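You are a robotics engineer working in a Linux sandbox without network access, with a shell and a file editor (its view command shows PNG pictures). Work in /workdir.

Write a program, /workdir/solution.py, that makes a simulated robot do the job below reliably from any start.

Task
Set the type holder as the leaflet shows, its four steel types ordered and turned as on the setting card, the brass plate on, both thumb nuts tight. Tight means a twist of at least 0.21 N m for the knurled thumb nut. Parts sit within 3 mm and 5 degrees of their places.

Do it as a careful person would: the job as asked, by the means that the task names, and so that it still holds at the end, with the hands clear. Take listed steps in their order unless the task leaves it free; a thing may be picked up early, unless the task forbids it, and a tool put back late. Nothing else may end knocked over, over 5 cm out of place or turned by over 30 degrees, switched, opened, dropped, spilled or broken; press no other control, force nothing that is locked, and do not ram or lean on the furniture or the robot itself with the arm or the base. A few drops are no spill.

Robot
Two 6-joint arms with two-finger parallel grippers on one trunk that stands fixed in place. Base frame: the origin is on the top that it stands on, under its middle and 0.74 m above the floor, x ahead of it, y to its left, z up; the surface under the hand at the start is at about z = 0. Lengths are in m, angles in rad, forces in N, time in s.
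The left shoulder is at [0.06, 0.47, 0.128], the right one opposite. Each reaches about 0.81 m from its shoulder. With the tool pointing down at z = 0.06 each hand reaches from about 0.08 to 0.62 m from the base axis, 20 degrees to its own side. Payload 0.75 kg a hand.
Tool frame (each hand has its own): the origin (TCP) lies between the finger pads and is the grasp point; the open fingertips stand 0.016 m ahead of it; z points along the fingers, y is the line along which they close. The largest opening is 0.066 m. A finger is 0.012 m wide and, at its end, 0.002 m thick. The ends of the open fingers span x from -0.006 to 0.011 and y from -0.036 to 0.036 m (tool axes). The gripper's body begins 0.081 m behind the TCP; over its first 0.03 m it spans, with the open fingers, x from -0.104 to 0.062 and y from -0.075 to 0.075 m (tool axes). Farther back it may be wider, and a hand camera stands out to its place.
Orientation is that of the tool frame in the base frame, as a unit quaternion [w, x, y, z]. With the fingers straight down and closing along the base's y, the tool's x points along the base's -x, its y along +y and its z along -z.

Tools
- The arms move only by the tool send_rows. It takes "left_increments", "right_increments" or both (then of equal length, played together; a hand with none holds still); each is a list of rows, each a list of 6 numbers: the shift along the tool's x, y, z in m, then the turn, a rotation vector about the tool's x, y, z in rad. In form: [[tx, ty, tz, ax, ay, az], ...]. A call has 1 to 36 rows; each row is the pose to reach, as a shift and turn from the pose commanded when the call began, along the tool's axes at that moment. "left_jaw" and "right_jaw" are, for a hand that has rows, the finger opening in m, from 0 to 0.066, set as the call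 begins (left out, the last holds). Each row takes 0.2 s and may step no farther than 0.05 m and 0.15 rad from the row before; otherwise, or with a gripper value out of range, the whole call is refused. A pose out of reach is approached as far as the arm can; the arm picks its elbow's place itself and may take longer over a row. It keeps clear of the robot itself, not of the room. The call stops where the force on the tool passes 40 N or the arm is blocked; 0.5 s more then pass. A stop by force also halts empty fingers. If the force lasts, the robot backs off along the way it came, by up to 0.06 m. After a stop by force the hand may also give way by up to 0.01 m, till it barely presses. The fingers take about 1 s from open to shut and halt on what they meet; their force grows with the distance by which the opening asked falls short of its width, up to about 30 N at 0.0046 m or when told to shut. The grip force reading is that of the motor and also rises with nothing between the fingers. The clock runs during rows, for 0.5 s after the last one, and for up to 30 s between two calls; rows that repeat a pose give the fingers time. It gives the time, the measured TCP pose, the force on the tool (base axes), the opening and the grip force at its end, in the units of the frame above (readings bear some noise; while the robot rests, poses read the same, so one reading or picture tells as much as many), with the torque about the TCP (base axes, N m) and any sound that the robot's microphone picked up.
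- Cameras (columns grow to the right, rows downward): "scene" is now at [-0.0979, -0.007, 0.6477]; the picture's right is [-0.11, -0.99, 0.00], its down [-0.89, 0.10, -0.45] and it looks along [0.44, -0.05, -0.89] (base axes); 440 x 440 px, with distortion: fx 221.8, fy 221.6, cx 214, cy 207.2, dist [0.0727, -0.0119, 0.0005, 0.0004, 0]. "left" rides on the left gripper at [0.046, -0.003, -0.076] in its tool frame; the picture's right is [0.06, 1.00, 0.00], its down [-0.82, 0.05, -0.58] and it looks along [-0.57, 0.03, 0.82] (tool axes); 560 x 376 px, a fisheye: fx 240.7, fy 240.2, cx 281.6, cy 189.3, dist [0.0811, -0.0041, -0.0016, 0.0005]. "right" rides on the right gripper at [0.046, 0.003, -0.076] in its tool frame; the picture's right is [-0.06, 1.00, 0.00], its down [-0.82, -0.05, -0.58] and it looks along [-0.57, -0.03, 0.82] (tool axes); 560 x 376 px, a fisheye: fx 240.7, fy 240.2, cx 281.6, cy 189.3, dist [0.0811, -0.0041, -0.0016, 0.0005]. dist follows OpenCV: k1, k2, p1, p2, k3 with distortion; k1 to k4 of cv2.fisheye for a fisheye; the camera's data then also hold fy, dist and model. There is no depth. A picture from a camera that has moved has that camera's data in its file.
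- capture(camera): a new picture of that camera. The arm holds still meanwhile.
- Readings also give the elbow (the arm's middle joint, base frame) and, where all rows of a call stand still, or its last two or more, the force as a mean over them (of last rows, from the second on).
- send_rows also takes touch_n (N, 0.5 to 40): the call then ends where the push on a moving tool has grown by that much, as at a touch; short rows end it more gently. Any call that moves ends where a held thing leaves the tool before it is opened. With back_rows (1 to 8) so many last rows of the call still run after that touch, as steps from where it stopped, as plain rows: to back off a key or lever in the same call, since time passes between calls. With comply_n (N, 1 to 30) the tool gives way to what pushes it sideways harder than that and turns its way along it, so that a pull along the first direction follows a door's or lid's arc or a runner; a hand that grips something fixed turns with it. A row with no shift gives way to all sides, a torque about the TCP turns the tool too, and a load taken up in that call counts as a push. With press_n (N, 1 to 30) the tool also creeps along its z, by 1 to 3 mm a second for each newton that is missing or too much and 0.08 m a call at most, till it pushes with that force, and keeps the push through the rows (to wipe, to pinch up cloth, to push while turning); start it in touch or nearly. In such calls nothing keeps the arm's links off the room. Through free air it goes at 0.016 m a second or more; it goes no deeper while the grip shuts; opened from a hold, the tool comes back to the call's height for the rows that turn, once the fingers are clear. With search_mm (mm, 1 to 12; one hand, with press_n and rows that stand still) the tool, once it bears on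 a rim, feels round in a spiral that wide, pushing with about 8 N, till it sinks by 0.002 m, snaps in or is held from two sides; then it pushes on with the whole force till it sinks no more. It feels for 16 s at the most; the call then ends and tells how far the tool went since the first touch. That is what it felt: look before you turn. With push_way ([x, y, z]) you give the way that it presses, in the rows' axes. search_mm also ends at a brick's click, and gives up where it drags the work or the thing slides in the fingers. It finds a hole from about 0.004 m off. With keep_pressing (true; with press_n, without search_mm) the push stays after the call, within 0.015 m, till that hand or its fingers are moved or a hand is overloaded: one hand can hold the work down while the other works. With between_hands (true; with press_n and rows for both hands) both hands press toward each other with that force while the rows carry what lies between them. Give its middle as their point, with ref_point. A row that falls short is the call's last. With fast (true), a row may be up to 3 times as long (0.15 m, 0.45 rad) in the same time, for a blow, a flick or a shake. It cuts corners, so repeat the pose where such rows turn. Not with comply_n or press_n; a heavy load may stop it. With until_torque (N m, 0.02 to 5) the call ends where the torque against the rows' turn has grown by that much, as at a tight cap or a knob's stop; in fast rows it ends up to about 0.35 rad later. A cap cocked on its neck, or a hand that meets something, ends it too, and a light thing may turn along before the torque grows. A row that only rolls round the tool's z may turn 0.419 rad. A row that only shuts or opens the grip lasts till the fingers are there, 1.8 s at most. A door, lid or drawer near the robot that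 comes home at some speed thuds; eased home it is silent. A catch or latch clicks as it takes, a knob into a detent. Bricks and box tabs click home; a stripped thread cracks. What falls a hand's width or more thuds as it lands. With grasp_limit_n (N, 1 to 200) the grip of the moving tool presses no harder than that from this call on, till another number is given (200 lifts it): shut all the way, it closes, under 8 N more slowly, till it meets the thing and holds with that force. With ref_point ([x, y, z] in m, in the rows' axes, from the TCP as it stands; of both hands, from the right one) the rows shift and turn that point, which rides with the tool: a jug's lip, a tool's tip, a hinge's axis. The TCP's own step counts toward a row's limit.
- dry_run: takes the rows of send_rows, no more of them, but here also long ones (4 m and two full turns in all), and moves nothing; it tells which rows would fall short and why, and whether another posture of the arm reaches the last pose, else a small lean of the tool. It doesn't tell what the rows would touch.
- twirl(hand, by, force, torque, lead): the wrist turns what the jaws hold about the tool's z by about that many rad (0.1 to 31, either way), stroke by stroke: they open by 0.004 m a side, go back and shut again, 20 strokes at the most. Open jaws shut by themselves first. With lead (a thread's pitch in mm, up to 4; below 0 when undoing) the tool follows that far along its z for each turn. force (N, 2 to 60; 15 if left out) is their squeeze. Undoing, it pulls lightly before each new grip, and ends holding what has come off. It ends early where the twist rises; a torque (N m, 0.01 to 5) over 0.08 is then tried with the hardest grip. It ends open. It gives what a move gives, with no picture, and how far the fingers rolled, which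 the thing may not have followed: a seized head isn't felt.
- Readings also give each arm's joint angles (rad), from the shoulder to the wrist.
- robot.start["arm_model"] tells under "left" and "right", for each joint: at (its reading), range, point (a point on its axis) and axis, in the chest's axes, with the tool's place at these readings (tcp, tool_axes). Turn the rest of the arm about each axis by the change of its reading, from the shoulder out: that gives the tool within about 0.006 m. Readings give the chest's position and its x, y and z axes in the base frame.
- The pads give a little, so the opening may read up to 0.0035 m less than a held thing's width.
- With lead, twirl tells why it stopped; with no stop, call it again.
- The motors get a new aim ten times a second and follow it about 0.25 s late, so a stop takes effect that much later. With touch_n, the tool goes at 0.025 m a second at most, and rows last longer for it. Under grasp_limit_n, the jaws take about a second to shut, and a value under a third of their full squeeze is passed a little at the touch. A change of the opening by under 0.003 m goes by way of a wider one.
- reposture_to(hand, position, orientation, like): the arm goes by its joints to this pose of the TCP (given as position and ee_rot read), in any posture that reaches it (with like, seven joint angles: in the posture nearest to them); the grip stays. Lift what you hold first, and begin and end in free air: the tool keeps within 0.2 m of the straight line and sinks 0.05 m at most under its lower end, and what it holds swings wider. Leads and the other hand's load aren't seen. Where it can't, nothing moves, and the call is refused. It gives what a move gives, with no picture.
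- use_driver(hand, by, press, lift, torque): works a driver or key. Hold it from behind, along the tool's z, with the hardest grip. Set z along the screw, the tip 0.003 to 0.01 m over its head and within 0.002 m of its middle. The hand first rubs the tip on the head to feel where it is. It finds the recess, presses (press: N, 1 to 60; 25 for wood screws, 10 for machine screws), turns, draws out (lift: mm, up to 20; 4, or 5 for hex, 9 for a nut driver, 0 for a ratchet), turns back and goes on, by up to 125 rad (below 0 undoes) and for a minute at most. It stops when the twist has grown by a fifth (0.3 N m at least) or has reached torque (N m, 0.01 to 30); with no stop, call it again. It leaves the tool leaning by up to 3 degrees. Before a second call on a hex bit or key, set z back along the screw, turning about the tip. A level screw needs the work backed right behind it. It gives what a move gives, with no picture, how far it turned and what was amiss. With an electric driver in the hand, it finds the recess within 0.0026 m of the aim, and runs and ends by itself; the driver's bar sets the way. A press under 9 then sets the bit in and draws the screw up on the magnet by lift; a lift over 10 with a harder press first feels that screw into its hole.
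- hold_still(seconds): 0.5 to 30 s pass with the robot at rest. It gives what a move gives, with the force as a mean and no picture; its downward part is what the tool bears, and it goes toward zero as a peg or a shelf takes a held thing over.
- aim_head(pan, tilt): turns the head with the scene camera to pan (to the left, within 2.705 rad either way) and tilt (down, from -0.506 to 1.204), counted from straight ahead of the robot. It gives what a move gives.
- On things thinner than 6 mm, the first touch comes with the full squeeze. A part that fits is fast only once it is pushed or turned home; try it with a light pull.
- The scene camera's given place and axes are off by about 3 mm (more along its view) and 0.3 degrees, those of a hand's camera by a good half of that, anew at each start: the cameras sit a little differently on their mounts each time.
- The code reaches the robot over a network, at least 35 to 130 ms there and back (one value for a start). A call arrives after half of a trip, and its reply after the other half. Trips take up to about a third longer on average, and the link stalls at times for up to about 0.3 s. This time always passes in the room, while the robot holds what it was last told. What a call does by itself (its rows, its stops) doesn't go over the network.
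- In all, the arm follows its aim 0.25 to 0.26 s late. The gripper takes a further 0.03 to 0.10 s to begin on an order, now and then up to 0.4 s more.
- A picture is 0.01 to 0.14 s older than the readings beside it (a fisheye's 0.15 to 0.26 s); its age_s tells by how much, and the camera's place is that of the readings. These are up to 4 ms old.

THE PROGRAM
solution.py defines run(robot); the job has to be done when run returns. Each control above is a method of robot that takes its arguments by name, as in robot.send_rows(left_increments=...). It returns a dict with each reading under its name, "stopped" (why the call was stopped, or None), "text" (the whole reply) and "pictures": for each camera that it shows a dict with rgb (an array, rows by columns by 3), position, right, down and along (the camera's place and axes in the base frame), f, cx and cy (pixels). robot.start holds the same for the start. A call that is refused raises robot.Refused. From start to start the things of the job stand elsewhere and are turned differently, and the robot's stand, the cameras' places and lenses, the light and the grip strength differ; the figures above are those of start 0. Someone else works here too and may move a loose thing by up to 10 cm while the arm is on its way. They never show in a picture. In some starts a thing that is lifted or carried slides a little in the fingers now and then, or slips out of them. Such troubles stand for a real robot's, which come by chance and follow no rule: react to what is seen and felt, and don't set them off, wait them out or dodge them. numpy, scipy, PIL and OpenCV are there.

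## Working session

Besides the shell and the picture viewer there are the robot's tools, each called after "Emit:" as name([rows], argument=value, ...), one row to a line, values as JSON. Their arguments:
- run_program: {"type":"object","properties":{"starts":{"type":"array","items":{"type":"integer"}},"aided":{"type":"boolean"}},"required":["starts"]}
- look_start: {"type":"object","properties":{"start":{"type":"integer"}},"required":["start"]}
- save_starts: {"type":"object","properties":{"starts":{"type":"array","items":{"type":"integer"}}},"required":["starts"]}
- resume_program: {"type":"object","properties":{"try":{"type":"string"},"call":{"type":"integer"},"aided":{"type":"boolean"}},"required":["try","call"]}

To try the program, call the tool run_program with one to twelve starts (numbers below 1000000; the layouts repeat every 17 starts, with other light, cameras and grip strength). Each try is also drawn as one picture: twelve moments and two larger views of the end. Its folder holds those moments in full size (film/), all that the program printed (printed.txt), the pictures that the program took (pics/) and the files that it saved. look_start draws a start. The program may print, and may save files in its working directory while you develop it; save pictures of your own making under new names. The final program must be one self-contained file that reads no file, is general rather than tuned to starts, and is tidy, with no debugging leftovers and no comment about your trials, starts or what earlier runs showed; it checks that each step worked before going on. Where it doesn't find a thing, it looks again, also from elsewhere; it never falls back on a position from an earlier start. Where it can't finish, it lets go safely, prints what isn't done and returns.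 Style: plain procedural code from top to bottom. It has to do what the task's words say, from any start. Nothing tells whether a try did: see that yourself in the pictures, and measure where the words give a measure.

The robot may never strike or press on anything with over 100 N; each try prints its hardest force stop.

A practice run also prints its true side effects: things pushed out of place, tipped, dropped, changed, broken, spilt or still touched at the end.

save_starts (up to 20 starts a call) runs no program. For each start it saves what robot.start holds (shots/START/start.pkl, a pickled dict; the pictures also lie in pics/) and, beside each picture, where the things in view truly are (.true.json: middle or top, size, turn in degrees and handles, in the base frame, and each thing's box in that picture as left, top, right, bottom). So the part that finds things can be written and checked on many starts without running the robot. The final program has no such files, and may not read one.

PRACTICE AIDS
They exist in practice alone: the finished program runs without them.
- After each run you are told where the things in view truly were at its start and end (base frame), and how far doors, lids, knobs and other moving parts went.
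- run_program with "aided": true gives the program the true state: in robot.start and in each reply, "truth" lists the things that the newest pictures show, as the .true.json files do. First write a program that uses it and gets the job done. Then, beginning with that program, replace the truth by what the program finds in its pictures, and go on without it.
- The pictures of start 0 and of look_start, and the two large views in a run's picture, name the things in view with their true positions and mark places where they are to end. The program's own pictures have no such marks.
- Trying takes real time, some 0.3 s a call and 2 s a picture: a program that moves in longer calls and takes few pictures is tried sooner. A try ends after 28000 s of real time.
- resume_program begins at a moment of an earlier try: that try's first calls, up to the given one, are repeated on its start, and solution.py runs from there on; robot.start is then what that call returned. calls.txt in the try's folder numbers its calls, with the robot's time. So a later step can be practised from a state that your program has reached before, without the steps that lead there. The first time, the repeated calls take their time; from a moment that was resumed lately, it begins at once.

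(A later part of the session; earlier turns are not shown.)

```bash
cd /workdir; python3 -c "
import json,pickle
for i in (8,12):
    t=json.load(open(f'shots/{i}/pics/000_scene.true.json'))
    for x in t['things']: print(i,x)
"
mkdir -p dev; cat > dev/base.py <<'EOF'
import numpy as np, cv2, pickle
from scipy.spatial.transform import Rotation as Rot
DOWN=np.diag([-1.,1.,-1.])
def rz(a): return Rot.from_rotvec([0,0,a]).as_matrix()
def ry(a): return Rot.from_rotvec([0,a,0]).as_matrix()
def rx(a): return Rot.from_rotvec([a,0,0]).as_matrix()
S={}
def pose(h):
    r=S['r']; q=r[h+'_ee_rot']
    return np.array(r[h+'_position']),Rot.from_quat([q[1],q[2],q[3],q[0]]).as_matrix()
def go(h,p,R,jaw=None,step=0.03,**kw):
    p0,R0=pose(h)
    d=R0.T@(np.array(p)-p0); w=Rot.from_matrix(R0.T@R).as_rotvec()
    n=int(max(1,np.ceil(np.linalg.norm(d)/step),np.ceil(np.linalg.norm(w)/0.13)))
    rows=[[float(x) for x in np.r_[d,w]*(i+1)/n] for i in range(n)]
    a={h+'_increments':rows}
    if jaw is not None: a[h+'_jaw']=jaw
    S['r']=S['robot'].send_rows(**a,**kw)
    p1,R1=pose(h)
    print('go',h,np.round(p,4),'->',p1,np.round(Rot.from_matrix(R1@R.T).as_rotvec(),3),S['r']['stopped'],S['r'][h+'_wrist_force'],S['r']['time_s'],list(S['r'].get('pictures',{})))
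    return S['r']
LOG=[]
def snap(c,tag=''):
    r=S['robot'].capture(camera=c)
    LOG.append((tag,c,r))
    return r
def dump():
    pickle.dump(LOG,open('log.pkl','wb'))
EOF
cat dev/base.py > solution.py; cat >> solution.py <<'EOF'
def run(robot):
    S['robot']=robot; S['r']=robot.start
    go('left',[0.3,0.35,0.25],DOWN)
    print(S['r']['text'])
    go('right',[0.33,-0.22,0.2],ry(-0.5)@DOWN)
    r=snap('right','leaf'); print(r['text']); print(r.keys())
    for y in (-0.1,-0.22,-0.34):
        for x,z in ((0.47,0.22),(0.42,0.15),(0.38,0.08)):
            go('right',[x,y,z],ry(-0.5)@DOWN); snap('right','leaf')
    go('right',[0.25,-0.29,0.12],DOWN); snap('right','plate')
    go('right',[0.22,-0.29,0.06],DOWN); snap('right','plate')
    go('right',[0.22,-0.29,0.14],DOWN)
    go('right',[0.22,-0.04,0.14],DOWN); snap('right','holder')
    go('right',[0.22,-0.04,0.09],DOWN); snap('right','holder')
    go('right',[0.16,-0.04,0.09],DOWN); snap('right','holder')
    go('right',[0.11,-0.03,0.07],DOWN); snap('right','type')
    go('right',[0.2,-0.3,0.25],DOWN)
    go('left',[0.38,0.2,0.12],ry(-0.4)@DOWN); snap('left','card')
    go('left',[0.12,0.262,0.08],DOWN); snap('left','type')
    go('left',[0.13,0.088,0.08],DOWN); snap('left','type')
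    go('left',[0.2,0.35,0.25],DOWN); snap('scene','all')
    dump()
EOF
```

```text
8 {'name': 'steel type', 'centre': [0.171, 0.266, 0.021], 'size': [0.018, 0.018, 0.043], 'yaw': 135.0, 'tilt': 0, 'foot_top_z': [0.0, 0.043], 'box': [139, 216, 149, 225]}
8 {'name': 'steel type', 'centre': [0.216, 0.2, 0.021], 'size': [0.018, 0.018, 0.043], 'yaw': -110.0, 'tilt': 0, 'foot_top_z': [0.0, 0.043], 'box': [159, 206, 167, 214]}
8 {'name': 'steel type', 'centre': [0.209, -0.045, 0.021], 'size': [0.018, 0.018, 0.043], 'yaw': 161.0, 'tilt': 0, 'foot_top_z': [0.0, 0.043], 'box': [221, 206, 227, 215]}
8 {'name': 'steel type', 'centre': [0.138, 0.346, 0.009], 'size': [0.018, 0.018, 0.043], 'yaw': -106.0, 'tilt': 90, 'foot_top_z': [0.0, 0.018], 'box': [116, 224, 126, 236]}
8 {'name': 'brass retaining plate', 'centre': [0.064, -0.24, 0.017], 'size': [0.2, 0.032, 0.006], 'yaw': -89.0, 'tilt': 0, 'foot_top_z': [0.014, 0.02], 'box': [251, 242, 309, 253]}
8 {'name': 'knurled thumb nut', 'centre': [0.179, 0.15, 0.008], 'size': [0.028, 0.028, 0.015], 'yaw': 49.0, 'tilt': 0, 'foot_top_z': [0.0, 0.015], 'box': [172, 215, 179, 223]}
8 {'name': 'knurled thumb nut', 'centre': [0.242, -0.158, 0.008], 'size': [0.028, 0.028, 0.015], 'yaw': 16.0, 'tilt': 0, 'foot_top_z': [0.0, 0.015], 'box': [248, 201, 255, 208]}
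8 {'name': 'type holder leaflet', 'centre': [0.43, -0.166, 0.133], 'size': [0.42, 0.193, 0.265], 'yaw': -92.0, 'tilt': 0, 'foot_top_z': [0.0, 0.265], 'box': [200, 104, 324, 188]}
8 {'name': 'setting card', 'centre': [0.357, 0.254, 0.089], 'size': [0.3, 0.143, 0.179], 'yaw': -99.0, 'tilt': 0, 'foot_top_z': [0.0, 0.179], 'box': [102, 142, 192, 201]}
12 {'name': 'steel type', 'centre': [0.386, 0.083, 0.021], 'size': [0.018, 0.018, 0.043], 'yaw': -16.0, 'tilt': 0, 'foot_top_z': [0.0, 0.043], 'box': [196, 184, 201, 192]}
12 {'name': 'steel type', 'centre': [0.273, 0.223, 0.009], 'size': [0.018, 0.018, 0.043], 'yaw': 110.0, 'tilt': 90, 'foot_top_z': [0.0, 0.018], 'box': [160, 206, 171, 213]}
12 {'name': 'steel type', 'centre': [0.306, 0.217, 0.021], 'size': [0.018, 0.018, 0.043], 'yaw': -178.0, 'tilt': 0, 'foot_top_z': [0.0, 0.043], 'box': [164, 198, 171, 206]}
12 {'name': 'steel type', 'centre': [0.357, 0.397, 0.021], 'size': [0.018, 0.018, 0.043], 'yaw': 35.0, 'tilt': 0, 'foot_top_z': [0.0, 0.043], 'box': [126, 188, 134, 196]}
12 {'name': 'brass retaining plate', 'centre': [0.213, -0.19, 0.017], 'size': [0.2, 0.032, 0.006], 'yaw': -90.0, 'tilt': 0, 'foot_top_z': [0.014, 0.02], 'box': [237, 217, 286, 225]}
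12 {'name': 'knurled thumb nut', 'centre': [0.345, 0.149, 0.008], 'size': [0.028, 0.028, 0.015], 'yaw': -118.0, 'tilt': 0, 'foot_top_z': [0.0, 0.015], 'box': [181, 193, 187, 199]}
12 {'name': 'knurled thumb nut', 'centre': [0.33, -0.035, 0.008], 'size': [0.028, 0.028, 0.015], 'yaw': -155.0, 'tilt': 0, 'foot_top_z': [0.0, 0.015], 'box': [220, 195, 227, 202]}
12 {'name': 'type holder leaflet', 'centre': [0.546, -0.12, 0.133], 'size': [0.42, 0.193, 0.265], 'yaw': -92.0, 'tilt': 0, 'foot_top_z': [0.0, 0.265], 'box': [195, 106, 296, 181]}
12 {'name': 'setting card', 'centre': [0.557, 0.318, 0.089], 'size': [0.3, 0.143, 0.179], 'yaw': -79.0, 'tilt': 0, 'foot_top_z': [0.0, 0.179], 'box': [108, 124, 186, 177]}
```

Emit:
run_program(starts=[0], aided=true)

```text
start 0: the program ran to its end; ended at 40 s after 43 calls; force stops 0; side effects: none; picture: runs/003_start0/film.png
truly, at the start (base frame, m): steel type middle [0.134, -0.033, 0.021], turned -50.0 degrees; steel type middle [0.126, 0.262, 0.021], turned 37.0 degrees; steel type middle [0.141, 0.088, 0.021], turned 11.0 degrees; steel type middle [0.176, 0.005, 0.021], turned 179.0 degrees; brass retaining plate middle [0.213, -0.29, 0.017], turned -90.0 degrees; knurled thumb nut middle [0.302, -0.286, 0.008], turned 73.0 degrees; knurled thumb nut middle [0.333, -0.058, 0.008], turned -88.0 degrees; setting card middle [0.522, 0.199, 0.089], turned -73.0 degrees; type holder leaflet middle [0.511, -0.22, 0.133], turned -85.0 degrees
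truly, at the end (base frame, m): steel type middle [0.134, -0.033, 0.021], turned -50.0 degrees; steel type middle [0.126, 0.262, 0.021], turned 37.0 degrees; steel type middle [0.141, 0.088, 0.021], turned 11.0 degrees; steel type middle [0.176, 0.005, 0.021], turned 179.0 degrees; brass retaining plate middle [0.213, -0.29, 0.017], turned -90.0 degrees; knurled thumb nut middle [0.302, -0.286, 0.008], turned 73.0 degrees; knurled thumb nut middle [0.333, -0.058, 0.008], turned -88.0 degrees; type holder leaflet middle [0.511, -0.22, 0.133], turned -85.0 degrees; setting card middle [0.522, 0.199, 0.089], turned -73.0 degrees
tilt: [-0.112, 1.108]
go right [ 0.33 -0.22  0.2 ] -> [ 0.3289 -0.2191  0.2032] [0.003 0.007 0.003] None [2.2, 1.9, 2.3] 4.4 []
taken
dict_keys(['stopped', 'text', 'taken', 'truth', 'pictures'])
go right [ 0.47 -0.1   0.22] -> [ 0.467  -0.1004  0.2152] [-0.004 -0.001 -0.001] None [-5.4, -5.1, -2.2] 6.5 []
go right [ 0.42 -0.1   0.15] -> [ 0.4271 -0.0994  0.1429] [-0.016  0.011 -0.   ] None [5.0, 6.2, 0.7] 7.7 []
go right [ 0.38 -0.1   0.08] -> [ 0.3795 -0.1006  0.0817] [-0.003 -0.001 -0.005] None [3.5, 5.4, -0.5] 8.9 []
go right [ 0.47 -0.22  0.22] -> [ 0.4675 -0.2219  0.2129] [ 0.007  0.007 -0.002] None [0.0, 0.5, -2.4] 11.0 []
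go right [ 0.42 -0.22  0.15] -> [ 0.4228 -0.221   0.1571] [ 0.006 -0.007  0.001] None [4.8, 4.0, 0.5] 12.2 []
go right [ 0.38 -0.22  0.08] -> [ 0.3815 -0.2177  0.0889] [ 0.018 -0.02   0.003] None [0.1, -0.1, 2.6] 13.4 []
go right [ 0.47 -0.34  0.22] -> [ 0.4656 -0.3378  0.2091] [-0.011  0.019  0.001] None [-2.7, -1.0, -3.6] 15.6 []
go right [ 0.42 -0.34  0.15] -> [ 0.4256 -0.342   0.1534] [0.003 0.005 0.003] None [4.8, 1.2, 0.3] 16.8 []
go right [ 0.38 -0.34  0.08] -> [ 0.3817 -0.3369  0.0853] [ 0.006 -0.016 -0.007] None [1.8, -0.8, 1.5] 18.0 []
go right [ 0.25 -0.29  0.12] -> [ 0.2492 -0.2933  0.1117] [-0.02  -0.006  0.006] None [-0.2, 0.1, -1.7] 19.7 []
go right [ 0.22 -0.29  0.06] -> [ 0.2208 -0.2859  0.0676] [ 0.022 -0.004  0.004] None [1.3, -0.9, 1.7] 20.7 []
go right [ 0.22 -0.29  0.14] -> [ 0.216  -0.292   0.1323] [-0.014  0.012 -0.006] None [0.9, 0.3, -3.0] 22.2 []
go right [ 0.22 -0.04  0.14] -> [ 0.2236 -0.0437  0.1439] [-0.006 -0.008  0.002] None [-1.6, -5.8, -0.8] 24.6 []
go right [ 0.22 -0.04  0.09] -> [ 0.2228 -0.0355  0.095 ] [ 0.008 -0.006  0.004] None [0.9, -0.4, 1.5] 25.6 []
go right [ 0.16 -0.04  0.09] -> [ 0.1582 -0.0401  0.0798] [-0.022  0.004  0.   ] None [1.1, 7.1, -0.9] 26.8 []
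go right [ 0.11 -0.03  0.07] -> [ 0.1102 -0.0286  0.0735] [ 0.008 -0.004  0.   ] None [0.9, 3.9, -0.1] 27.9 []
go right [ 0.2  -0.3   0.25] -> [ 0.196  -0.3042  0.245 ] [ 0.01   0.014 -0.012] None [-0.4, 0.8, -3.1] 30.9 []
go left [0.38 0.2  0.12] -> [0.3769 0.2066 0.1204] [ 0.009  0.011 -0.002] None [-4.3, 4.4, -0.4] 33.1 []
go left [0.12  0.262 0.08 ] -> [0.1279 0.2564 0.0772] [-0.006 -0.026 -0.002] None [2.9, -4.4, -1.0] 35.5 []
go left [0.13  0.088 0.08 ] -> [0.127 0.092 0.078] [0.008 0.    0.002] None [-0.8, 5.1, 0.2] 37.5 []
go left [0.2  0.35 0.25] -> [0.1993 0.3497 0.2437] [-0.002  0.018 -0.002] None [-0.8, 0.7, -3.2] 40.4 []
```

```bash
cd /workdir; ls runs/003_start0 runs/003_start0/pics; head -20 runs/003_start0/printed.txt | cut -c1-400; head runs/003_start0/calls.txt | cut -c1-200
```

```text
runs/003_start0:
calls.txt
film
film.png
log.pkl
pics
printed.txt
solution.py

runs/003_start0/pics:
000_left.json
000_left.png
000_right.json
000_right.png
000_scene.json
000_scene.png
003_right.json
003_right.png
006_right.json
006_right.png
008_right.json
008_right.png
010_right.json
010_right.png
012_right.json
012_right.png
015_right.json
015_right.png
017_right.json
017_right.png
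019_right.json
019_right.png
021_right.json
021_right.png
024_right.json
024_right.png
026_right.json
026_right.png
028_right.json
028_right.png
032_right.json
032_right.png
034_right.json
034_right.png
036_right.json
036_right.png
038_right.json
038_right.png
042_left.json
042_left.png
044_left.json
044_left.png
047_left.json
047_left.png
049_scene.json
049_scene.png
go left [0.3  0.35 0.25] -> [0.3003 0.3493 0.2496] [-0.014 -0.006  0.006] None [3.5, -2.1, 3.6] 2.9 []
time_s: 2.9
left_position: [0.3003, 0.3493, 0.2496]
left_ee_rot: [0.003, -0.003, 1.0, -0.007]
left_wrist_force: [3.5, -2.1, 3.6]
left_ft_torque: [0.04, -0.01, 0.06]
left_grip_width: 0.066
left_grasp_force: 0.0
left_joint angles: [0.459, -0.302, 0.0, 1.815, 0.01, 1.618, 0.463]
left_elbow: [0.0302, 0.4823, 0.4319]
right_position: [0.3169, -0.2735, 0.3085]
right_ee_rot: [-0.006, -0.002, 1.0, -0.006]
right_wrist_force: [-0.2, -1.6, -0.7]
right_ft_torque: [0.1, 0.0, 0.01]
right_grip_width: 0.066
right_grasp_force: 0.0
right_joint angles: [0.654, -0.075, 0.0, 1.388, -0.002, 1.847, 0.649]
right_elbow: [0.0894, -0.4493, 0.4297]
left joints allow a turn about the tool's z of: [3.491, -2.618]
chest position: [0.0, -0.0, 0.128]
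1 2.9 s send_rows
2 4.4 s send_rows
3 4.5 s capture
4 6.5 s send_rows
5 6.5 s capture
6 7.7 s send_rows
7 7.8 s capture
8 8.9 s send_rows
9 9.0 s capture
10 11.0 s send_rows
```

```bash
cd /workdir; cat > dev/mont.py <<'EOF'
import sys,cv2,numpy as np
def mont(ims,cols,out,scale=1,rot=False):
    ims=[cv2.imread(i) if isinstance(i,str) else i for i in ims]
    if rot: ims=[i[::-1,::-1] for i in ims]
    ims=[cv2.resize(i,None,fx=scale,fy=scale,interpolation=cv2.INTER_CUBIC) for i in ims]
    H=max(i.shape[0] for i in ims);W=max(i.shape[1] for i in ims)
    ims=[cv2.copyMakeBorder(i if i.ndim==3 else cv2.cvtColor(i,cv2.COLOR_GRAY2BGR),0,H-i.shape[0],0,W-i.shape[1],0) for i in ims]
    while len(ims)%cols: ims.append(np.zeros_like(ims[0]))
    cv2.imwrite(out,np.vstack([np.hstack(ims[i:i+cols]) for i in range(0,len(ims),cols)]))
if __name__=='__main__':
    mont(sys.argv[5:],int(sys.argv[2]),sys.argv[1],float(sys.argv[3]),int(sys.argv[4]))
EOF
P=runs/003_start0/pics; python3 dev/mont.py v/a.png 3 1.15 1 $P/006_right.png $P/012_right.png $P/019_right.png $P/008_right.png $P/015_right.png $P/021_right.png $P/010_right.png $P/017_right.png $P/024_right.png; python3 dev/mont.py v/b.png 3 1.15 1 $P/026_right.png $P/028_right.png $P/032_right.png $P/034_right.png $P/036_right.png $P/038_right.png $P/042_left.png $P/044_left.png $P/047_left.png; ls $P | wc
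```

```text
     46      46     659
```

View /workdir/v/a.png

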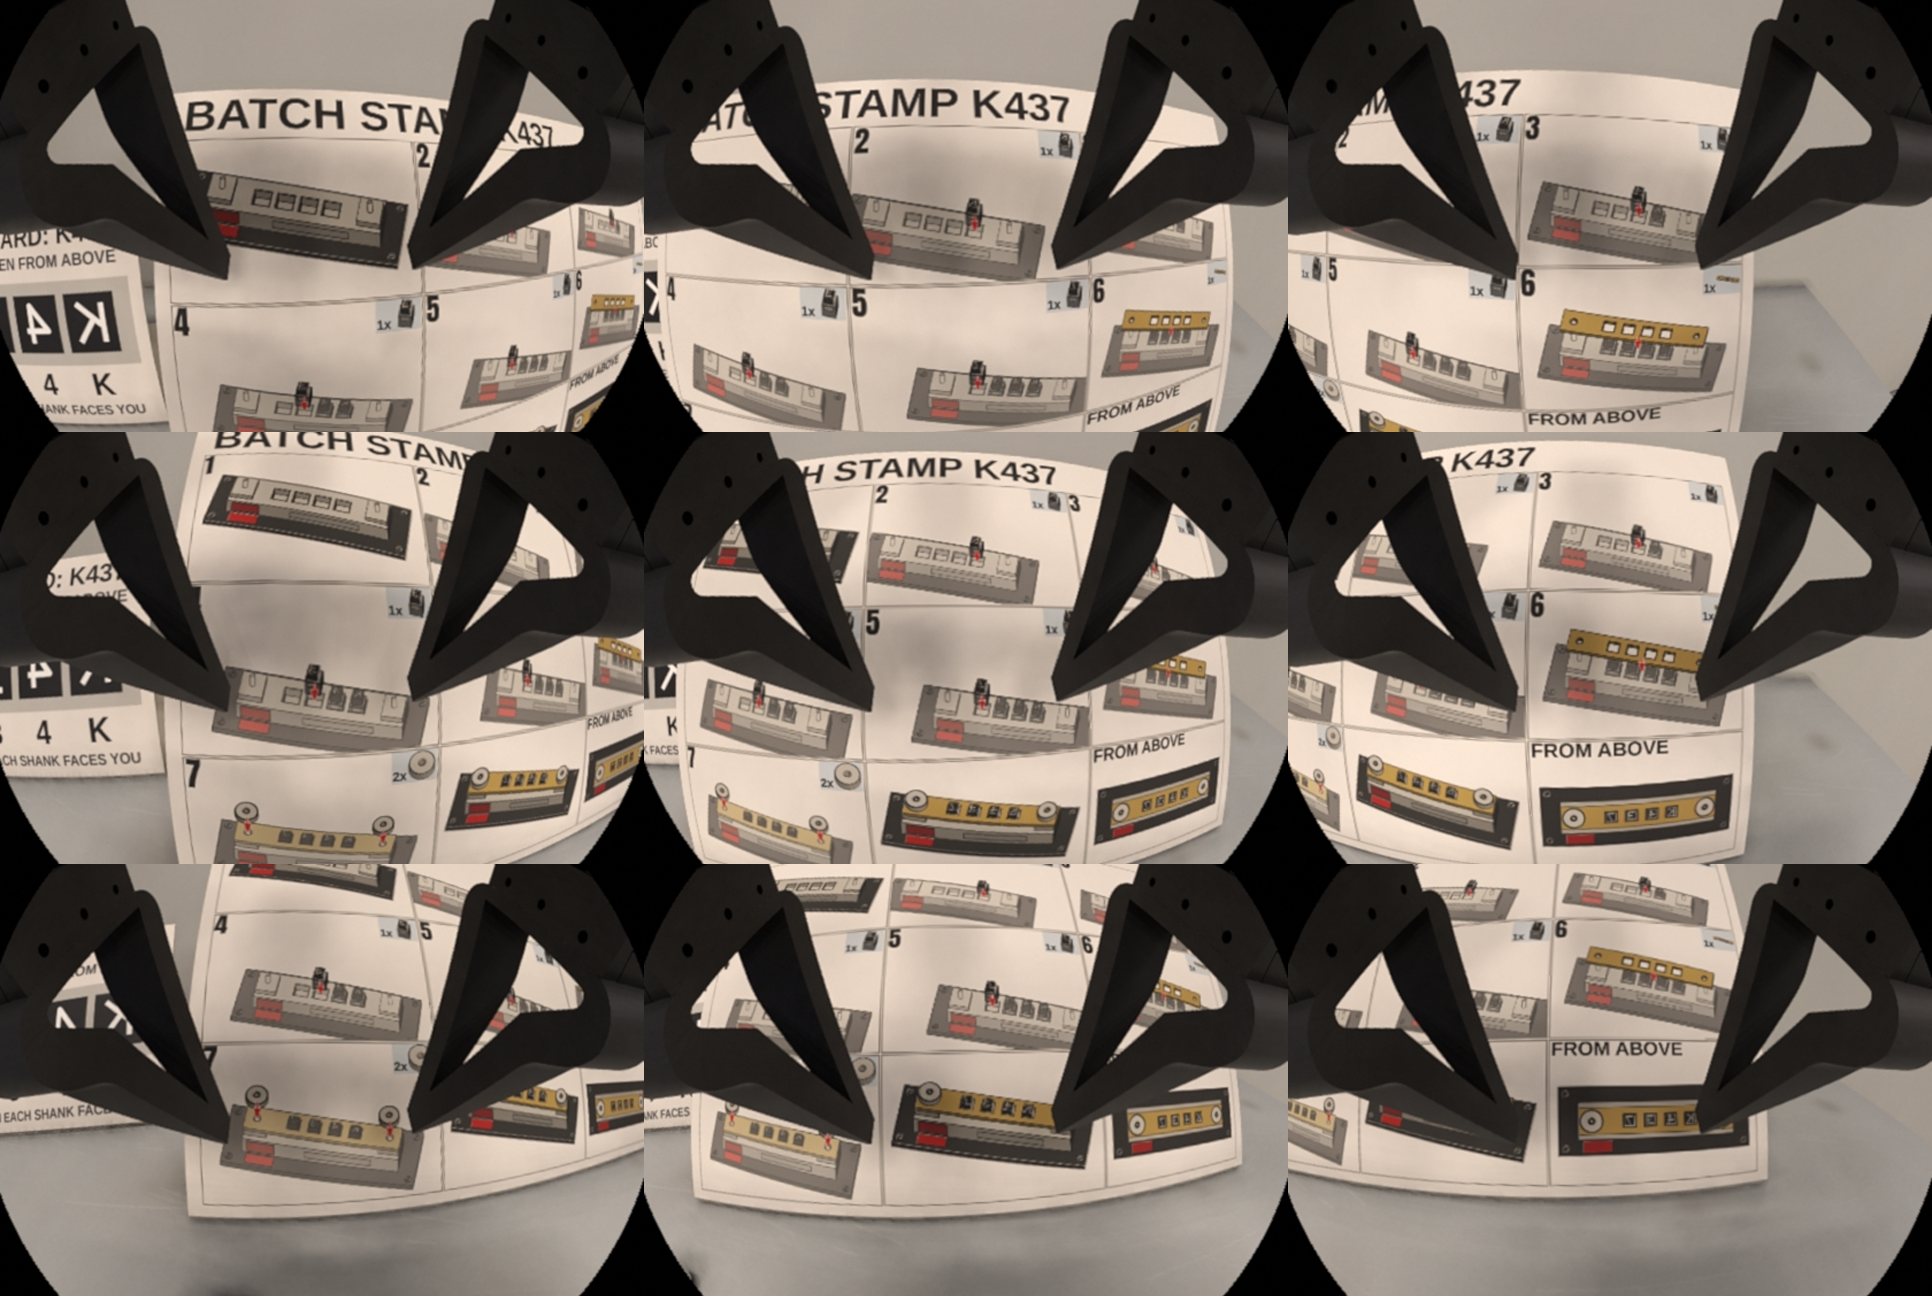

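View /workdir/v/b.png

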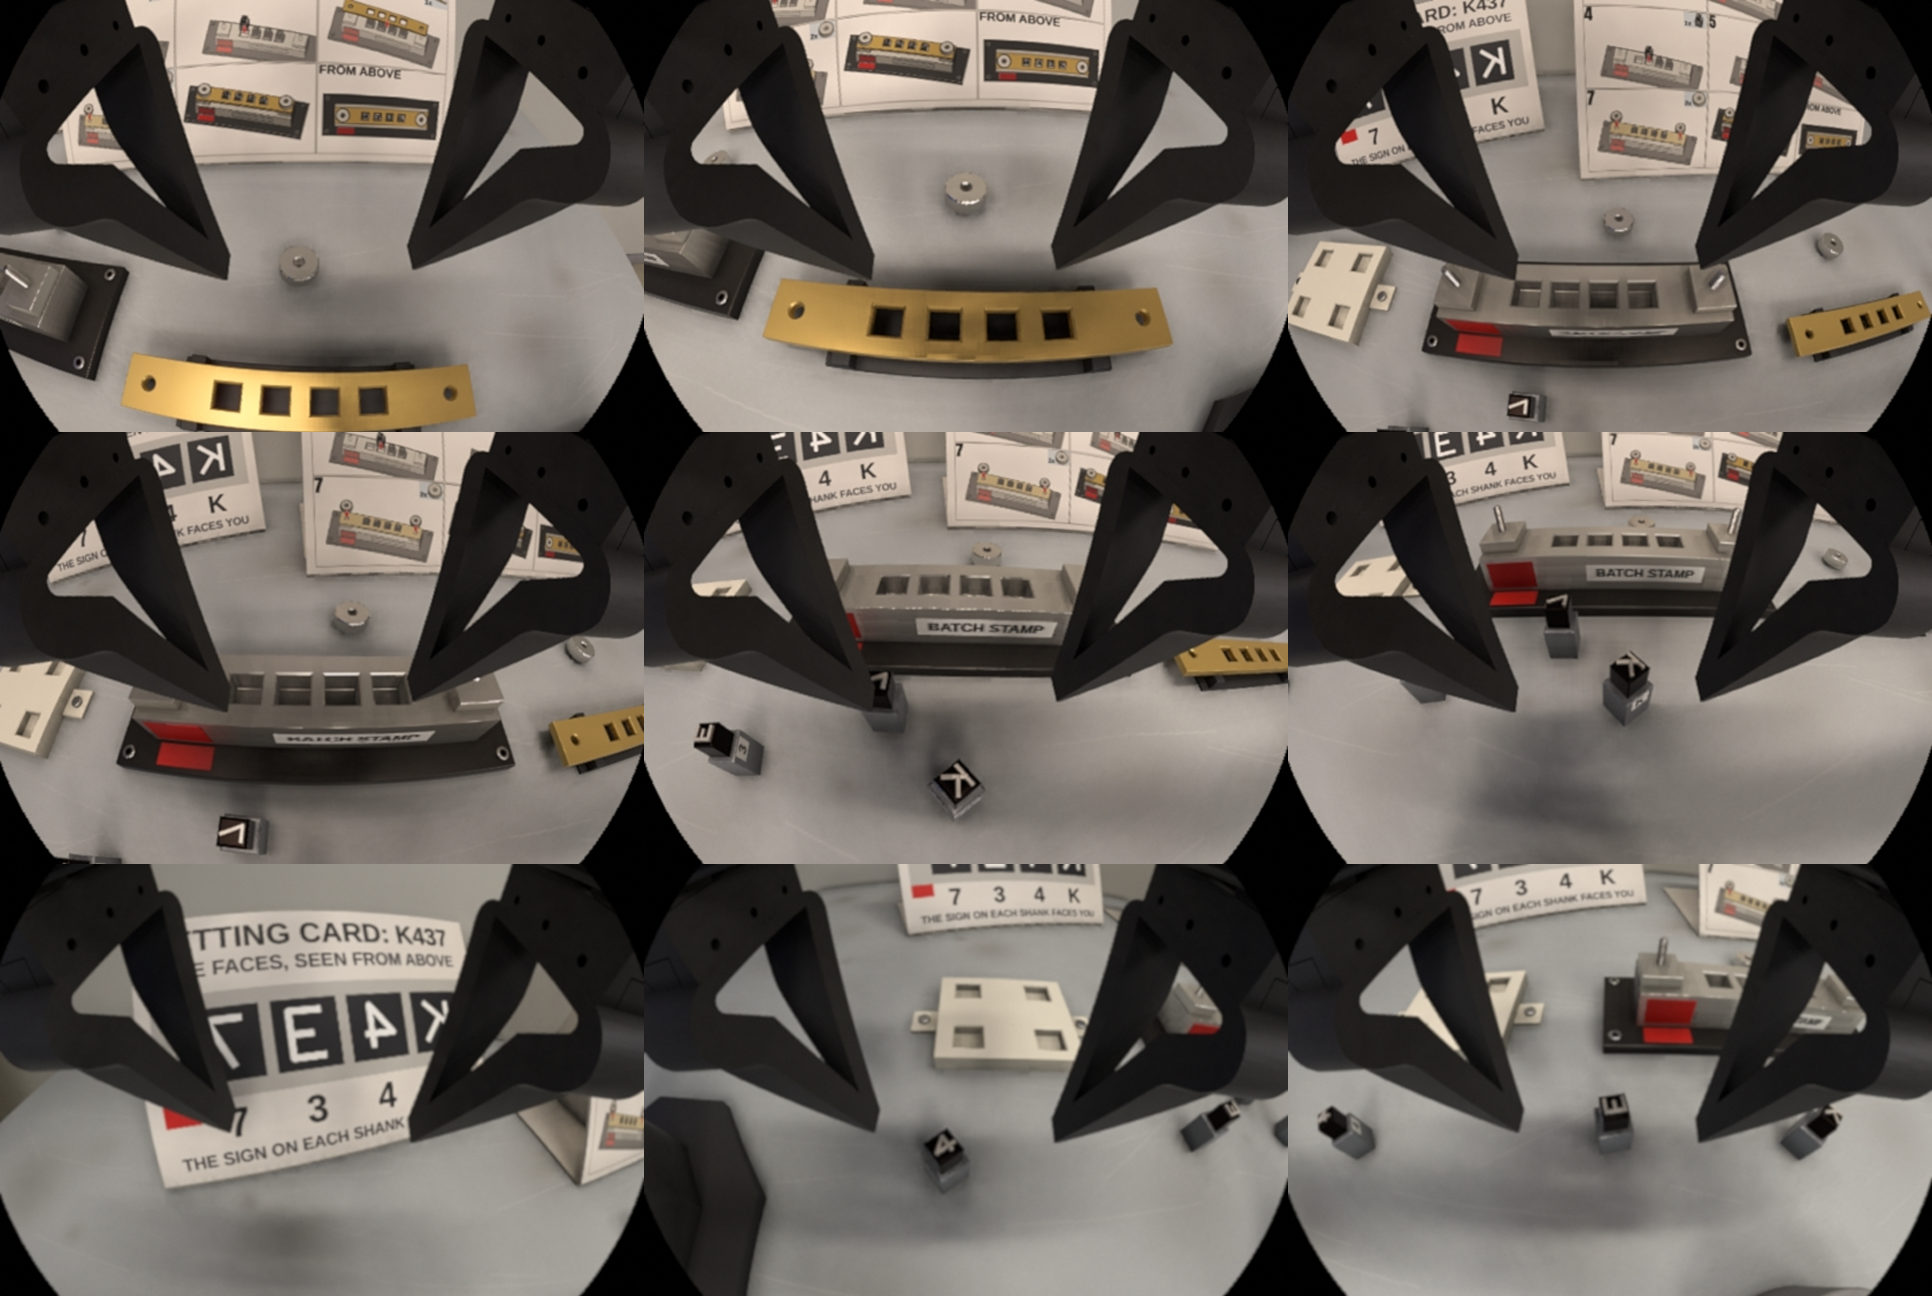

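```bash
cd /workdir; cat > dev/rec.py <<'EOF'
class Rec:
    def __init__(s,robot):
        s._r=robot; s.start=robot.start; s.Refused=robot.Refused; s.log=[('start',{},robot.start)]
    def __getattr__(s,n):
        f=getattr(s._r,n)
        def g(**kw):
            r=f(**kw); s.log.append((n,kw,r)); return r
        return g
    def dump(s): pickle.dump(s.log,open('log.pkl','wb'))
EOF
cat dev/base.py dev/rec.py > solution.py; cat >> solution.py <<'EOF'
def run(robot):
    robot=Rec(robot)
    S['robot']=robot; S['r']=robot.start
    go('left',[0.3,0.35,0.25],DOWN)
    go('right',[0.22,-0.04,0.14],DOWN)
    for ax in range(3):
        for sg,n in ((1,10),(-1,20),(1,10)):
            for i in range(n):
                row=[0.]*6; row[ax]=sg*0.002
                S['r']=robot.send_rows(right_increments=[row])
    for ax in range(3,6):
        for sg,n in ((1,5),(-1,10),(1,5)):
            for i in range(n):
                row=[0.]*6; row[ax]=sg*0.01
                S['r']=robot.send_rows(right_increments=[row])
    for i in range(3): robot.hold_still(seconds=2)
    rng=np.random.default_rng(0)
    for i in range(30):
        d=np.r_[rng.normal(size=3)*0.01,rng.normal(size=3)*0.02]
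        robot.send_rows(right_increments=[list(map(float,d))])
        robot.send_rows(right_increments=[[0.]*6])
        S['r']=robot.send_rows(right_increments=[list(map(float,-d))])
    print(robot.dry_run(right_increments=[[0.2,0.04,0,0,0,0]])['text'])
    print(robot.dry_run(right_increments=[[0.0,0.3,0,0,0,0]]))
    print(robot.dry_run(right_increments=[[0.0,0.0,0,0,0,1]]))
    robot.dump()
EOF
```

```text
(no output)
```

Emit:
run_program(starts=[0])

```text
start 0: the program ran to its end; ended at 221 s after 278 calls; force stops 0; side effects: none; picture: runs/004_start0/film.png
truly, at the start (base frame, m): steel type middle [0.134, -0.033, 0.021], turned -50.0 degrees; steel type middle [0.126, 0.262, 0.021], turned 37.0 degrees; steel type middle [0.141, 0.088, 0.021], turned 11.0 degrees; steel type middle [0.176, 0.005, 0.021], turned 179.0 degrees; brass retaining plate middle [0.213, -0.29, 0.017], turned -90.0 degrees; knurled thumb nut middle [0.302, -0.286, 0.008], turned 73.0 degrees; knurled thumb nut middle [0.333, -0.058, 0.008], turned -88.0 degrees; setting card middle [0.522, 0.199, 0.089], turned -73.0 degrees; type holder leaflet middle [0.511, -0.22, 0.133], turned -85.0 degrees
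truly, at the end (base frame, m): steel type middle [0.134, -0.033, 0.021], turned -50.0 degrees; steel type middle [0.126, 0.262, 0.021], turned 37.0 degrees; steel type middle [0.141, 0.088, 0.021], turned 11.0 degrees; steel type middle [0.176, 0.005, 0.021], turned 179.0 degrees; brass retaining plate middle [0.213, -0.29, 0.017], turned -90.0 degrees; knurled thumb nut middle [0.302, -0.286, 0.008], turned 73.0 degrees; knurled thumb nut middle [0.333, -0.058, 0.008], turned -88.0 degrees; setting card middle [0.522, 0.199, 0.089], turned -73.0 degrees; type holder leaflet middle [0.511, -0.22, 0.133], turned -85.0 degrees
go left [0.3  0.35 0.25] -> [0.3003 0.3493 0.2496] [-0.014 -0.006  0.006] None [3.5, -2.1, 3.6] 2.9 []
go right [ 0.22 -0.04  0.14] -> [ 0.2201 -0.043   0.1405] [-0.016  0.004  0.004] None [-1.2, -5.0, -0.5] 5.6 []
right hand would fall short: row 1 (row 1: the arm would meet the robot's body; short by 0.017 m and 0.0 rad; no clear posture reaches the last pose from here; it does with the tool turned by [-0.192, 0.192, 0.0] rad about the base axes)
{'stopped': None, 'text': 'right hand would fall short: row 1 (row 1: the arm is stretched; short by 0.187 m and 0.0 rad; no clear posture reaches the last pose from here)', 'right hand would fall short': 'row 1 (row 1: the arm is stretched; short by 0.187 m and 0.0 rad; no clear posture reaches the last pose from here)', 'pictures': {}}
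{'stopped': None, 'text': 'every row is in reach', 'every row is in reach': '', 'pictures': {}}
```

```bash
cd /workdir; ls runs; cat runs/004*/printed.txt | cut -c1-600
```

```text
002_start1
003_start0
004_start0
go left [0.3  0.35 0.25] -> [0.3003 0.3493 0.2496] [-0.014 -0.006  0.006] None [3.5, -2.1, 3.6] 2.9 []
go right [ 0.22 -0.04  0.14] -> [ 0.2201 -0.043   0.1405] [-0.016  0.004  0.004] None [-1.2, -5.0, -0.5] 5.6 []
right hand would fall short: row 1 (row 1: the arm would meet the robot's body; short by 0.017 m and 0.0 rad; no clear posture reaches the last pose from here; it does with the tool turned by [-0.192, 0.192, 0.0] rad about the base axes)
{'stopped': None, 'text': 'right hand would fall short: row 1 (row 1: the arm is stretched; short by 0.187 m and 0.0 rad; no clear posture reaches the last pose from here)', 'right hand would fall short': 'row 1 (row 1: the arm is stretched; short by 0.187 m and 0.0 rad; no clear posture reaches the last pose from here)', 'pictures': {}}
{'stopped': None, 'text': 'every row is in reach', 'every row is in reach': '', 'pictures': {}}
```

```bash
cd /workdir; pip list 2>/dev/null | head -40; which gcc g++ cc; ls -la --time-style=full-iso runs/004_start0 runs/003_start0; cat > dev/an1.py <<'EOF'
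import pickle,numpy as np
from scipy.spatial.transform import Rotation as Rot
np.set_printoptions(precision=4,suppress=True,linewidth=200)
L=pickle.load(open('runs/004_start0/log.pkl','rb'))
M=L[0][2]['arm_model']['right']
idx=[0,1,3,4,5,6]
at=np.array(M['at'])[idx]; P=np.array(M['point'])[idx]+[0,0,0.128]; A=np.array(M['axis'])[idx]; A/=np.linalg.norm(A,axis=1)[:,None]
T0=np.eye(4); T0[:3,:3]=Rot.from_matrix(np.array(M['tool_axes']).T).as_matrix(); T0[:3,3]=np.array(M['tcp'])+[0,0,0.128]
def fk(q):
    T=np.eye(4); ax=[];pt=[]
    for j in range(6):
        ax.append(T[:3,:3]@A[j]); pt.append(T[:3,:3]@P[j]+T[:3,3])
        S=np.eye(4); S[:3,:3]=Rot.from_rotvec(A[j]*(q[j]-at[j])).as_matrix(); S[:3,3]=P[j]-S[:3,:3]@P[j]; T=T@S
    T=T@T0
    J=np.array([np.r_[np.cross(a,T[:3,3]-p),a] for a,p in zip(ax,pt)]).T
    return T,J
def ik(T,q):
    q=q.copy()
    for i in range(20):
        F,J=fk(q); e=np.r_[T[:3,3]-F[:3,3],Rot.from_matrix(T[:3,:3]@F[:3,:3].T).as_rotvec()]
        q+=np.linalg.solve(J,e)
    return q
def pose(r,h='right'):
    T=np.eye(4); q=r[h+'_ee_rot']; T[:3,:3]=Rot.from_quat([q[1],q[2],q[3],q[0]]).as_matrix(); T[:3,3]=r[h+'_position']; return T
C=pose(L[0][2])
out=[]
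for n,kw,r in L[1:]:
    if n=='dry_run': continue
    if 'right_increments' in kw:
        d=np.array(kw['right_increments'][-1]); D=np.eye(4); D[:3,:3]=Rot.from_rotvec(d[3:]).as_matrix(); D[:3,3]=d[:3]; C=C@D
    q=np.array(r['right_joint angles'])[idx]; F,J=fk(q); T=pose(r)
    qc=ik(C,q); qm=ik(T,q)
    tau=J.T@np.r_[r['right_wrist_force'],r['right_ft_torque']]
    out.append(np.r_[r['time_s'],C[:3,3],T[:3,3],qc,qm,q,tau,F[:3,3]])
o=np.array(out); np.save('v/o.npy',o)
print('fk err',np.abs(o[:,31:34]-o[:,4:7]).max(0))
for i in list(range(0,42,1))+list(range(82,122,2)): print(i,o[i,0],(o[i,4:7]-o[i,1:4])*1000,'e',((o[i,7:13]-o[i,13:19])*1000).round(1),'tau',o[i,25:31].round(2))
EOF
python3 dev/an1.py
```

```text
runs/003_start0:
total 13268
drwxr-xr-x 4 agent agent     4096 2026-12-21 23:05:08.225188240 +0000 .
drwxr-xr-x 5 agent agent     4096 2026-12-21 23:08:56.845197475 +0000 ..
-rw-r--r-- 1 agent agent      802 1970-01-01 00:00:00.000000000 +0000 calls.txt
drwxr-xr-x 2 agent agent     4096 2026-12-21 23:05:08.197188239 +0000 film
-rw-r--r-- 1 agent agent   933703 1970-01-01 00:00:00.000000000 +0000 film.png
-rw-r--r-- 1 agent agent 12620103 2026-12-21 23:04:58.785187859 +0000 log.pkl
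drwxr-xr-x 2 agent agent     4096 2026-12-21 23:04:58.723213958 +0000 pics
-rw-r--r-- 1 agent agent     3404 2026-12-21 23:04:57.329634235 +0000 printed.txt
-rw-r--r-- 1 agent agent     2257 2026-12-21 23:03:47.161940407 +0000 solution.py

runs/004_start0:
total 3336
drwxr-xr-x 4 agent agent    4096 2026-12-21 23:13:23.945208265 +0000 .
drwxr-xr-x 5 agent agent    4096 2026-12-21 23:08:56.845197475 +0000 ..
-rw-r--r-- 1 agent agent    5873 1970-01-01 00:00:00.000000000 +0000 calls.txt
drwxr-xr-x 2 agent agent    4096 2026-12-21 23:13:23.869208262 +0000 film
-rw-r--r-- 1 agent agent  972787 1970-01-01 00:00:00.000000000 +0000 film.png
-rw-r--r-- 1 agent agent 2407599 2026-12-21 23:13:09.345207675 +0000 log.pkl
drwxr-xr-x 2 agent agent    4096 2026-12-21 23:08:58.439927259 +0000 pics
-rw-r--r-- 1 agent agent     889 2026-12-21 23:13:09.333207675 +0000 printed.txt
-rw-r--r-- 1 agent agent    2649 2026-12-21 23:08:56.855546155 +0000 solution.py
fk err [0.0008 0.0007 0.0009]
0 2.9 [ 0.5 -0.2  0.1] e [-2.  -0.5  0.9  5.8  0.3 -0.5] tau [-0.36 -0.04  0.28 -0.14  0.16 -0.01]
1 5.6 [ 1.2614 -3.8746 -0.7231] e [  2.5  -2.3   1.1   7.1 -17.5   5.4] tau [-0.18  0.21  1.45 -0.19  1.06 -0.11]
2 6.4 [ 3.5614 -3.0747 -0.9311] e [  6.9  -6.6   7.    6.4 -17.3   7.9] tau [-0.26  0.4   1.14 -0.14  0.75 -0.07]
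3 7.2 [ 3.8614 -1.0748 -0.9391] e [  6.1  -9.   10.8   6.1 -12.4   9.2] tau [-0.61 -0.04 -0.05 -0.29  0.05 -0.08]
4 7.9 [ 4.2614 -0.0749 -1.0471] e [  5.7 -11.   13.5   7.3 -10.6   8.6] tau [-0.57 -0.63 -1.04 -0.21 -0.41 -0.06]
5 8.7 [ 4.1614 -0.1749 -2.8551] e [  5.6 -11.6   8.2   7.2  -4.7   8.5] tau [-0.59 -0.56 -1.26 -0.33 -0.64 -0.12]
6 9.4 [ 4.4613  0.225  -3.4632] e [  6.5 -15.3  12.    6.   -7.3   9.5] tau [-0.1  -0.44 -1.72 -0.05 -1.05 -0.08]
7 10.2 [ 4.5613 -0.2751 -5.1712] e [  6.8 -16.1   7.3   6.6  -3.8   7.8] tau [ 0.05 -0.43 -1.84  0.02 -1.2  -0.07]
8 11.0 [ 4.2613 -0.0752 -6.7792] e [  5.5 -20.    7.8   7.9  -4.2   6.2] tau [-0.02 -0.14 -1.54 -0.05 -1.06 -0.08]
9 11.7 [ 4.5613 -0.3753 -7.1872] e [  6.9 -21.3   8.4   6.6  -6.1   7.9] tau [-0.12 -0.11 -1.7  -0.05 -1.21 -0.03]
10 12.5 [ 4.7613 -0.4753 -8.3952] e [  7.2 -23.2   7.3   7.1  -4.9   8. ] tau [ 0.01 -0.12 -1.44 -0.04 -1.   -0.08]
11 13.3 [ 4.6613  0.3246 -8.4032] e [  6.5 -25.7  11.    7.1  -6.2   9.3] tau [-0.93 -0.16 -1.36 -0.43 -0.91 -0.03]
12 14.0 [ 2.6613  0.3247 -8.3952] e [  2.3 -23.5   7.7   7.1  -5.1   5.1] tau [-0.13  0.29 -0.83 -0.03 -0.76 -0.03]
13 14.8 [ 0.5613  0.0247 -8.2872] e [ -1.9 -20.2   3.    7.1  -3.6   0.9] tau [ 0.2   1.07  0.29  0.13 -0.37  0.02]
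14 15.6 [-0.7387 -0.5752 -8.0792] e [ -4.5 -17.9   0.2   7.7  -5.   -3.7] tau [0.14 1.32 1.48 0.17 0.43 0.09]
15 16.3 [-1.1387 -1.0751 -8.0712] e [ -5.  -15.8  -3.    7.8  -3.9  -6.2] tau [0.48 0.9  0.98 0.32 0.31 0.09]
16 17.1 [-0.7387 -0.975  -7.4632] e [ -4.  -14.9  -2.4   7.3  -3.5  -5.1] tau [0.08 0.83 1.58 0.14 0.76 0.09]
17 17.8 [-1.0386 -1.1749 -6.6551] e [ -4.2 -12.   -4.    6.7  -2.8  -5.2] tau [-0.17  0.27  0.64 -0.01  0.4   0.09]
18 18.6 [-1.5386 -0.8749 -5.6471] e [-5.7 -8.7 -5.7  7.3  0.  -6.8] tau [-0.02  0.58  1.69  0.07  0.98  0.09]
19 19.4 [-1.6386 -1.3748 -5.0391] e [-5.5 -6.5 -7.   7.4 -0.8 -6.7] tau [0.29 0.83 1.79 0.18 0.95 0.07]
20 20.1 [-1.9386 -1.0747 -3.4311] e [-6.6 -3.  -6.9  7.9  0.1 -7.8] tau [0.09 0.82 2.15 0.09 1.25 0.07]
21 20.9 [-1.0386 -1.5746 -2.3231] e [-4.1 -0.5 -7.1  7.3 -0.4 -5.2] tau [0.05 0.34 1.82 0.11 1.18 0.09]
22 21.8 [-1.1386 -1.2745 -1.9151] e [-4.5 -1.  -4.8  7.3 -2.1 -5.6] tau [0.67 0.65 2.05 0.37 1.24 0.08]
23 22.6 [-1.4385 -1.7745 -1.807 ] e [-4.7  1.1 -7.7  7.4 -1.2 -5.8] tau [0.48 0.1  1.52 0.29 1.1  0.08]
24 23.3 [-0.6385 -1.2744 -2.099 ] e [-3.5 -1.7 -4.4  7.4 -1.8 -4.6] tau [0.12 0.55 2.08 0.14 1.31 0.09]
25 24.1 [-1.2385 -1.7743 -1.691 ] e [-4.3  1.  -7.2  7.4 -1.6 -5.4] tau [0.09 0.23 1.87 0.09 1.31 0.07]
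26 24.9 [-1.5385 -0.7742 -2.183 ] e [-5.7 -2.2 -4.   7.4 -1.7 -6.7] tau [0.09 0.51 1.95 0.08 1.2  0.07]
27 25.6 [-1.9385 -1.1741 -1.775 ] e [-6.2 -0.1 -5.9  7.5 -1.9 -7.2] tau [0.51 0.35 1.77 0.27 1.19 0.1 ]
28 26.4 [-2.1385 -0.7741 -2.267 ] e [-6.9 -1.4 -5.5  7.5 -0.9 -7.9] tau [0.44 0.53 1.94 0.23 1.23 0.02]
29 27.3 [-1.1384 -1.774  -2.459 ] e [-3.6 -1.3 -6.3  6.4 -2.8 -4.5] tau [0.06 0.03 1.76 0.07 1.38 0.05]
30 28.0 [-1.2384 -1.5739 -2.2509] e [-4.4  0.2 -7.9  7.6 -0.  -5.4] tau [0.49 0.27 1.64 0.25 1.14 0.09]
31 28.8 [-1.2384 -1.1738 -2.7429] e [-4.7 -1.3 -7.1  7.6  0.8 -5.8] tau [0.02 0.16 1.7  0.05 1.2  0.09]
32 29.6 [ 1.3616 -1.7739 -2.5509] e [ 1.7 -3.4 -3.3  5.7 -1.8  0.9] tau [-0.11 -0.36  0.59 -0.05  0.65 -0.01]
33 30.3 [ 3.3616 -1.674  -2.559 ] e [ 4.8 -5.9  0.6  7.6 -2.4  3.8] tau [-0.07 -0.1   0.29 -0.04  0.29 -0.05]
34 31.1 [ 4.3615 -1.0741 -2.667 ] e [ 6.3 -9.2  5.5  7.6 -4.   7.3] tau [-0.22 -0.3  -0.43 -0.14 -0.15 -0.09]
35 31.8 [ 4.6615 -0.7741 -3.275 ] e [  6.7 -10.9   6.1   7.6  -2.9   9.7] tau [-0.14 -0.35 -1.11 -0.07 -0.65 -0.07]
36 32.6 [ 4.8615 -0.5742 -4.583 ] e [  7.1 -15.7   9.1   7.2  -5.7  10.1] tau [ 0.33 -0.38 -1.62  0.11 -1.03 -0.08]
37 33.4 [ 4.1615 -0.0743 -4.991 ] e [  5.1 -17.9  11.2   7.9  -7.4   7.9] tau [ 0.11 -0.45 -1.53 -0.01 -0.94 -0.08]
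38 34.1 [ 4.4615 -0.1744 -7.099 ] e [  6.3 -21.    8.8   6.7  -4.6   9.3] tau [-0.17 -0.61 -2.01 -0.09 -1.22 -0.08]
39 34.9 [ 3.6615 -0.4745 -8.607 ] e [  5.1 -23.    6.7   6.2  -5.    8.2] tau [-0.32  0.04 -1.92 -0.2  -1.46 -0.07]
40 35.6 [ 4.2614  0.0255 -8.5151] e [  6.  -25.3  10.6   6.1  -6.6   7.1] tau [-0.28 -0.13 -1.75 -0.17 -1.3  -0.08]
41 36.4 [ 4.0614  0.9254 -8.8231] e [  4.2 -27.6  13.2   7.9  -6.2   7. ] tau [ 0.08  0.34 -1.52  0.01 -1.38 -0.07]
82 67.8 [ 3.3694 -2.6826 -0.1231] e [ 5.8 -1.   1.1  7.4 -8.1  6.6] tau [-0.37  0.19  0.87 -0.17  0.64 -0.07]
84 69.3 [ 3.6855 -0.4986  2.3768] e [ 4.3 -0.8  9.3  8.3 -7.6  5. ] tau [-0.43 -0.75 -0.1  -0.21  0.37 -0.1 ]
86 70.9 [4.0015 0.6855 2.9768] e [ 4.4 -3.3 15.2  7.6 -9.1  5. ] tau [ 0.01 -0.92 -0.41 -0.04  0.21 -0.06]
88 72.4 [3.9175 0.4695 2.7767] e [ 3.6 -2.  12.5  9.5 -7.   3.8] tau [-0.02 -0.78 -0.57 -0.06  0.01 -0.06]
90 73.9 [3.6336 0.3535 1.9766] e [ 3.6 -3.4 12.1  8.4 -7.8  5.9] tau [-0.58 -0.72 -0.66 -0.27 -0.14 -0.02]
92 75.5 [ 3.2336 -0.4465 -0.1234] e [ 3.4 -1.9  2.5  8.4  0.3  5.7] tau [ 0.66 -0.82 -0.18  0.26  0.2  -0.07]
94 77.0 [ 2.7175 -2.3305 -4.2233] e [ 3.9 -5.5 -5.8  8.1  1.5  6.3] tau [-0.26  0.6   1.46 -0.13  0.78 -0.03]
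96 78.5 [ 2.4015 -2.3145 -5.6232] e [ 3.4 -9.  -5.   7.6 -0.2  6. ] tau [ 0.06  0.42  1.5   0.    0.92 -0.02]
98 80.0 [ 2.1855 -2.4986 -7.2232] e [  3.3 -12.1  -5.6   7.2  -1.    6.1] tau [ 0.06  0.86  1.69 -0.03  0.81 -0.07]
100 81.5 [ 2.3694 -2.3826 -8.7231] e [  3.3 -14.8  -6.6   7.9   0.8   6. ] tau [ 0.29  0.84  1.49  0.11  0.69 -0.06]
102 83.1 [ 2.0534 -2.7666 -9.623 ] e [  3.4 -15.2  -9.1   6.7   1.    6.5] tau [-0.35  1.22  1.25 -0.17  0.32 -0.03]
104 84.6 [  1.8374  -3.2507 -10.823 ] e [  2.8 -16.3 -11.4   8.1   0.8   3.7] tau [-0.14  0.87  0.53 -0.08 -0.06 -0.05]
106 86.1 [ 2.3213 -1.7347 -9.3229] e [  2.9 -19.4  -1.4   7.3  -4.2   4. ] tau [-0.24  0.87  0.98 -0.14  0.28 -0.07]
108 87.7 [  2.0053  -1.9187 -10.5229] e [  2.1 -20.1  -4.5   8.   -2.4   3.2] tau [ 0.04  1.22  0.95 -0.02  0.05 -0.08]
110 89.2 [  2.1893  -1.4028 -11.5228] e [  2.4 -20.8  -6.7   7.3   2.4   3.7] tau [-0.09  1.29  0.85 -0.03 -0.05 -0.  ]
112 90.7 [  1.9893  -1.7028 -10.0228] e [  2.7 -20.7  -1.8   6.1  -5.1   4.1] tau [ 0.53  0.62  0.72  0.19  0.29 -0.06]
114 92.2 [ 2.8053  0.6813 -6.2229] e [  1.6 -20.1  10.1   8.3  -6.2   4.7] tau [-0.09 -0.35 -1.69 -0.1  -1.12 -0.06]
116 93.8 [ 2.8213  0.4653 -4.7229] e [  2.4 -16.1   9.1   6.9  -5.4   5.6] tau [-0.3  -0.02 -1.2  -0.13 -0.89 -0.  ]
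118 95.3 [ 2.7374  0.4493 -3.923 ] e [  1.8 -13.8   8.2   8.   -4.2   4.7] tau [ 0.17 -0.68 -1.64  0.08 -0.9  -0.01]
120 96.8 [ 2.4534 -0.1666 -4.323 ] e [  1.7 -11.7   3.6   8.1  -1.7   4.5] tau [ 0.28 -0.16 -1.16  0.12 -0.78 -0.03]which: no gcc in (/usr/local/sbin:/usr/local/bin:/usr/sbin:/usr/bin:/sbin:/bin)
which: no g++ in (/usr/local/sbin:/usr/local/bin:/usr/sbin:/usr/bin:/sbin:/bin)
which: no cc in (/usr/local/sbin:/usr/local/bin:/usr/sbin:/usr/bin:/sbin:/bin)
```

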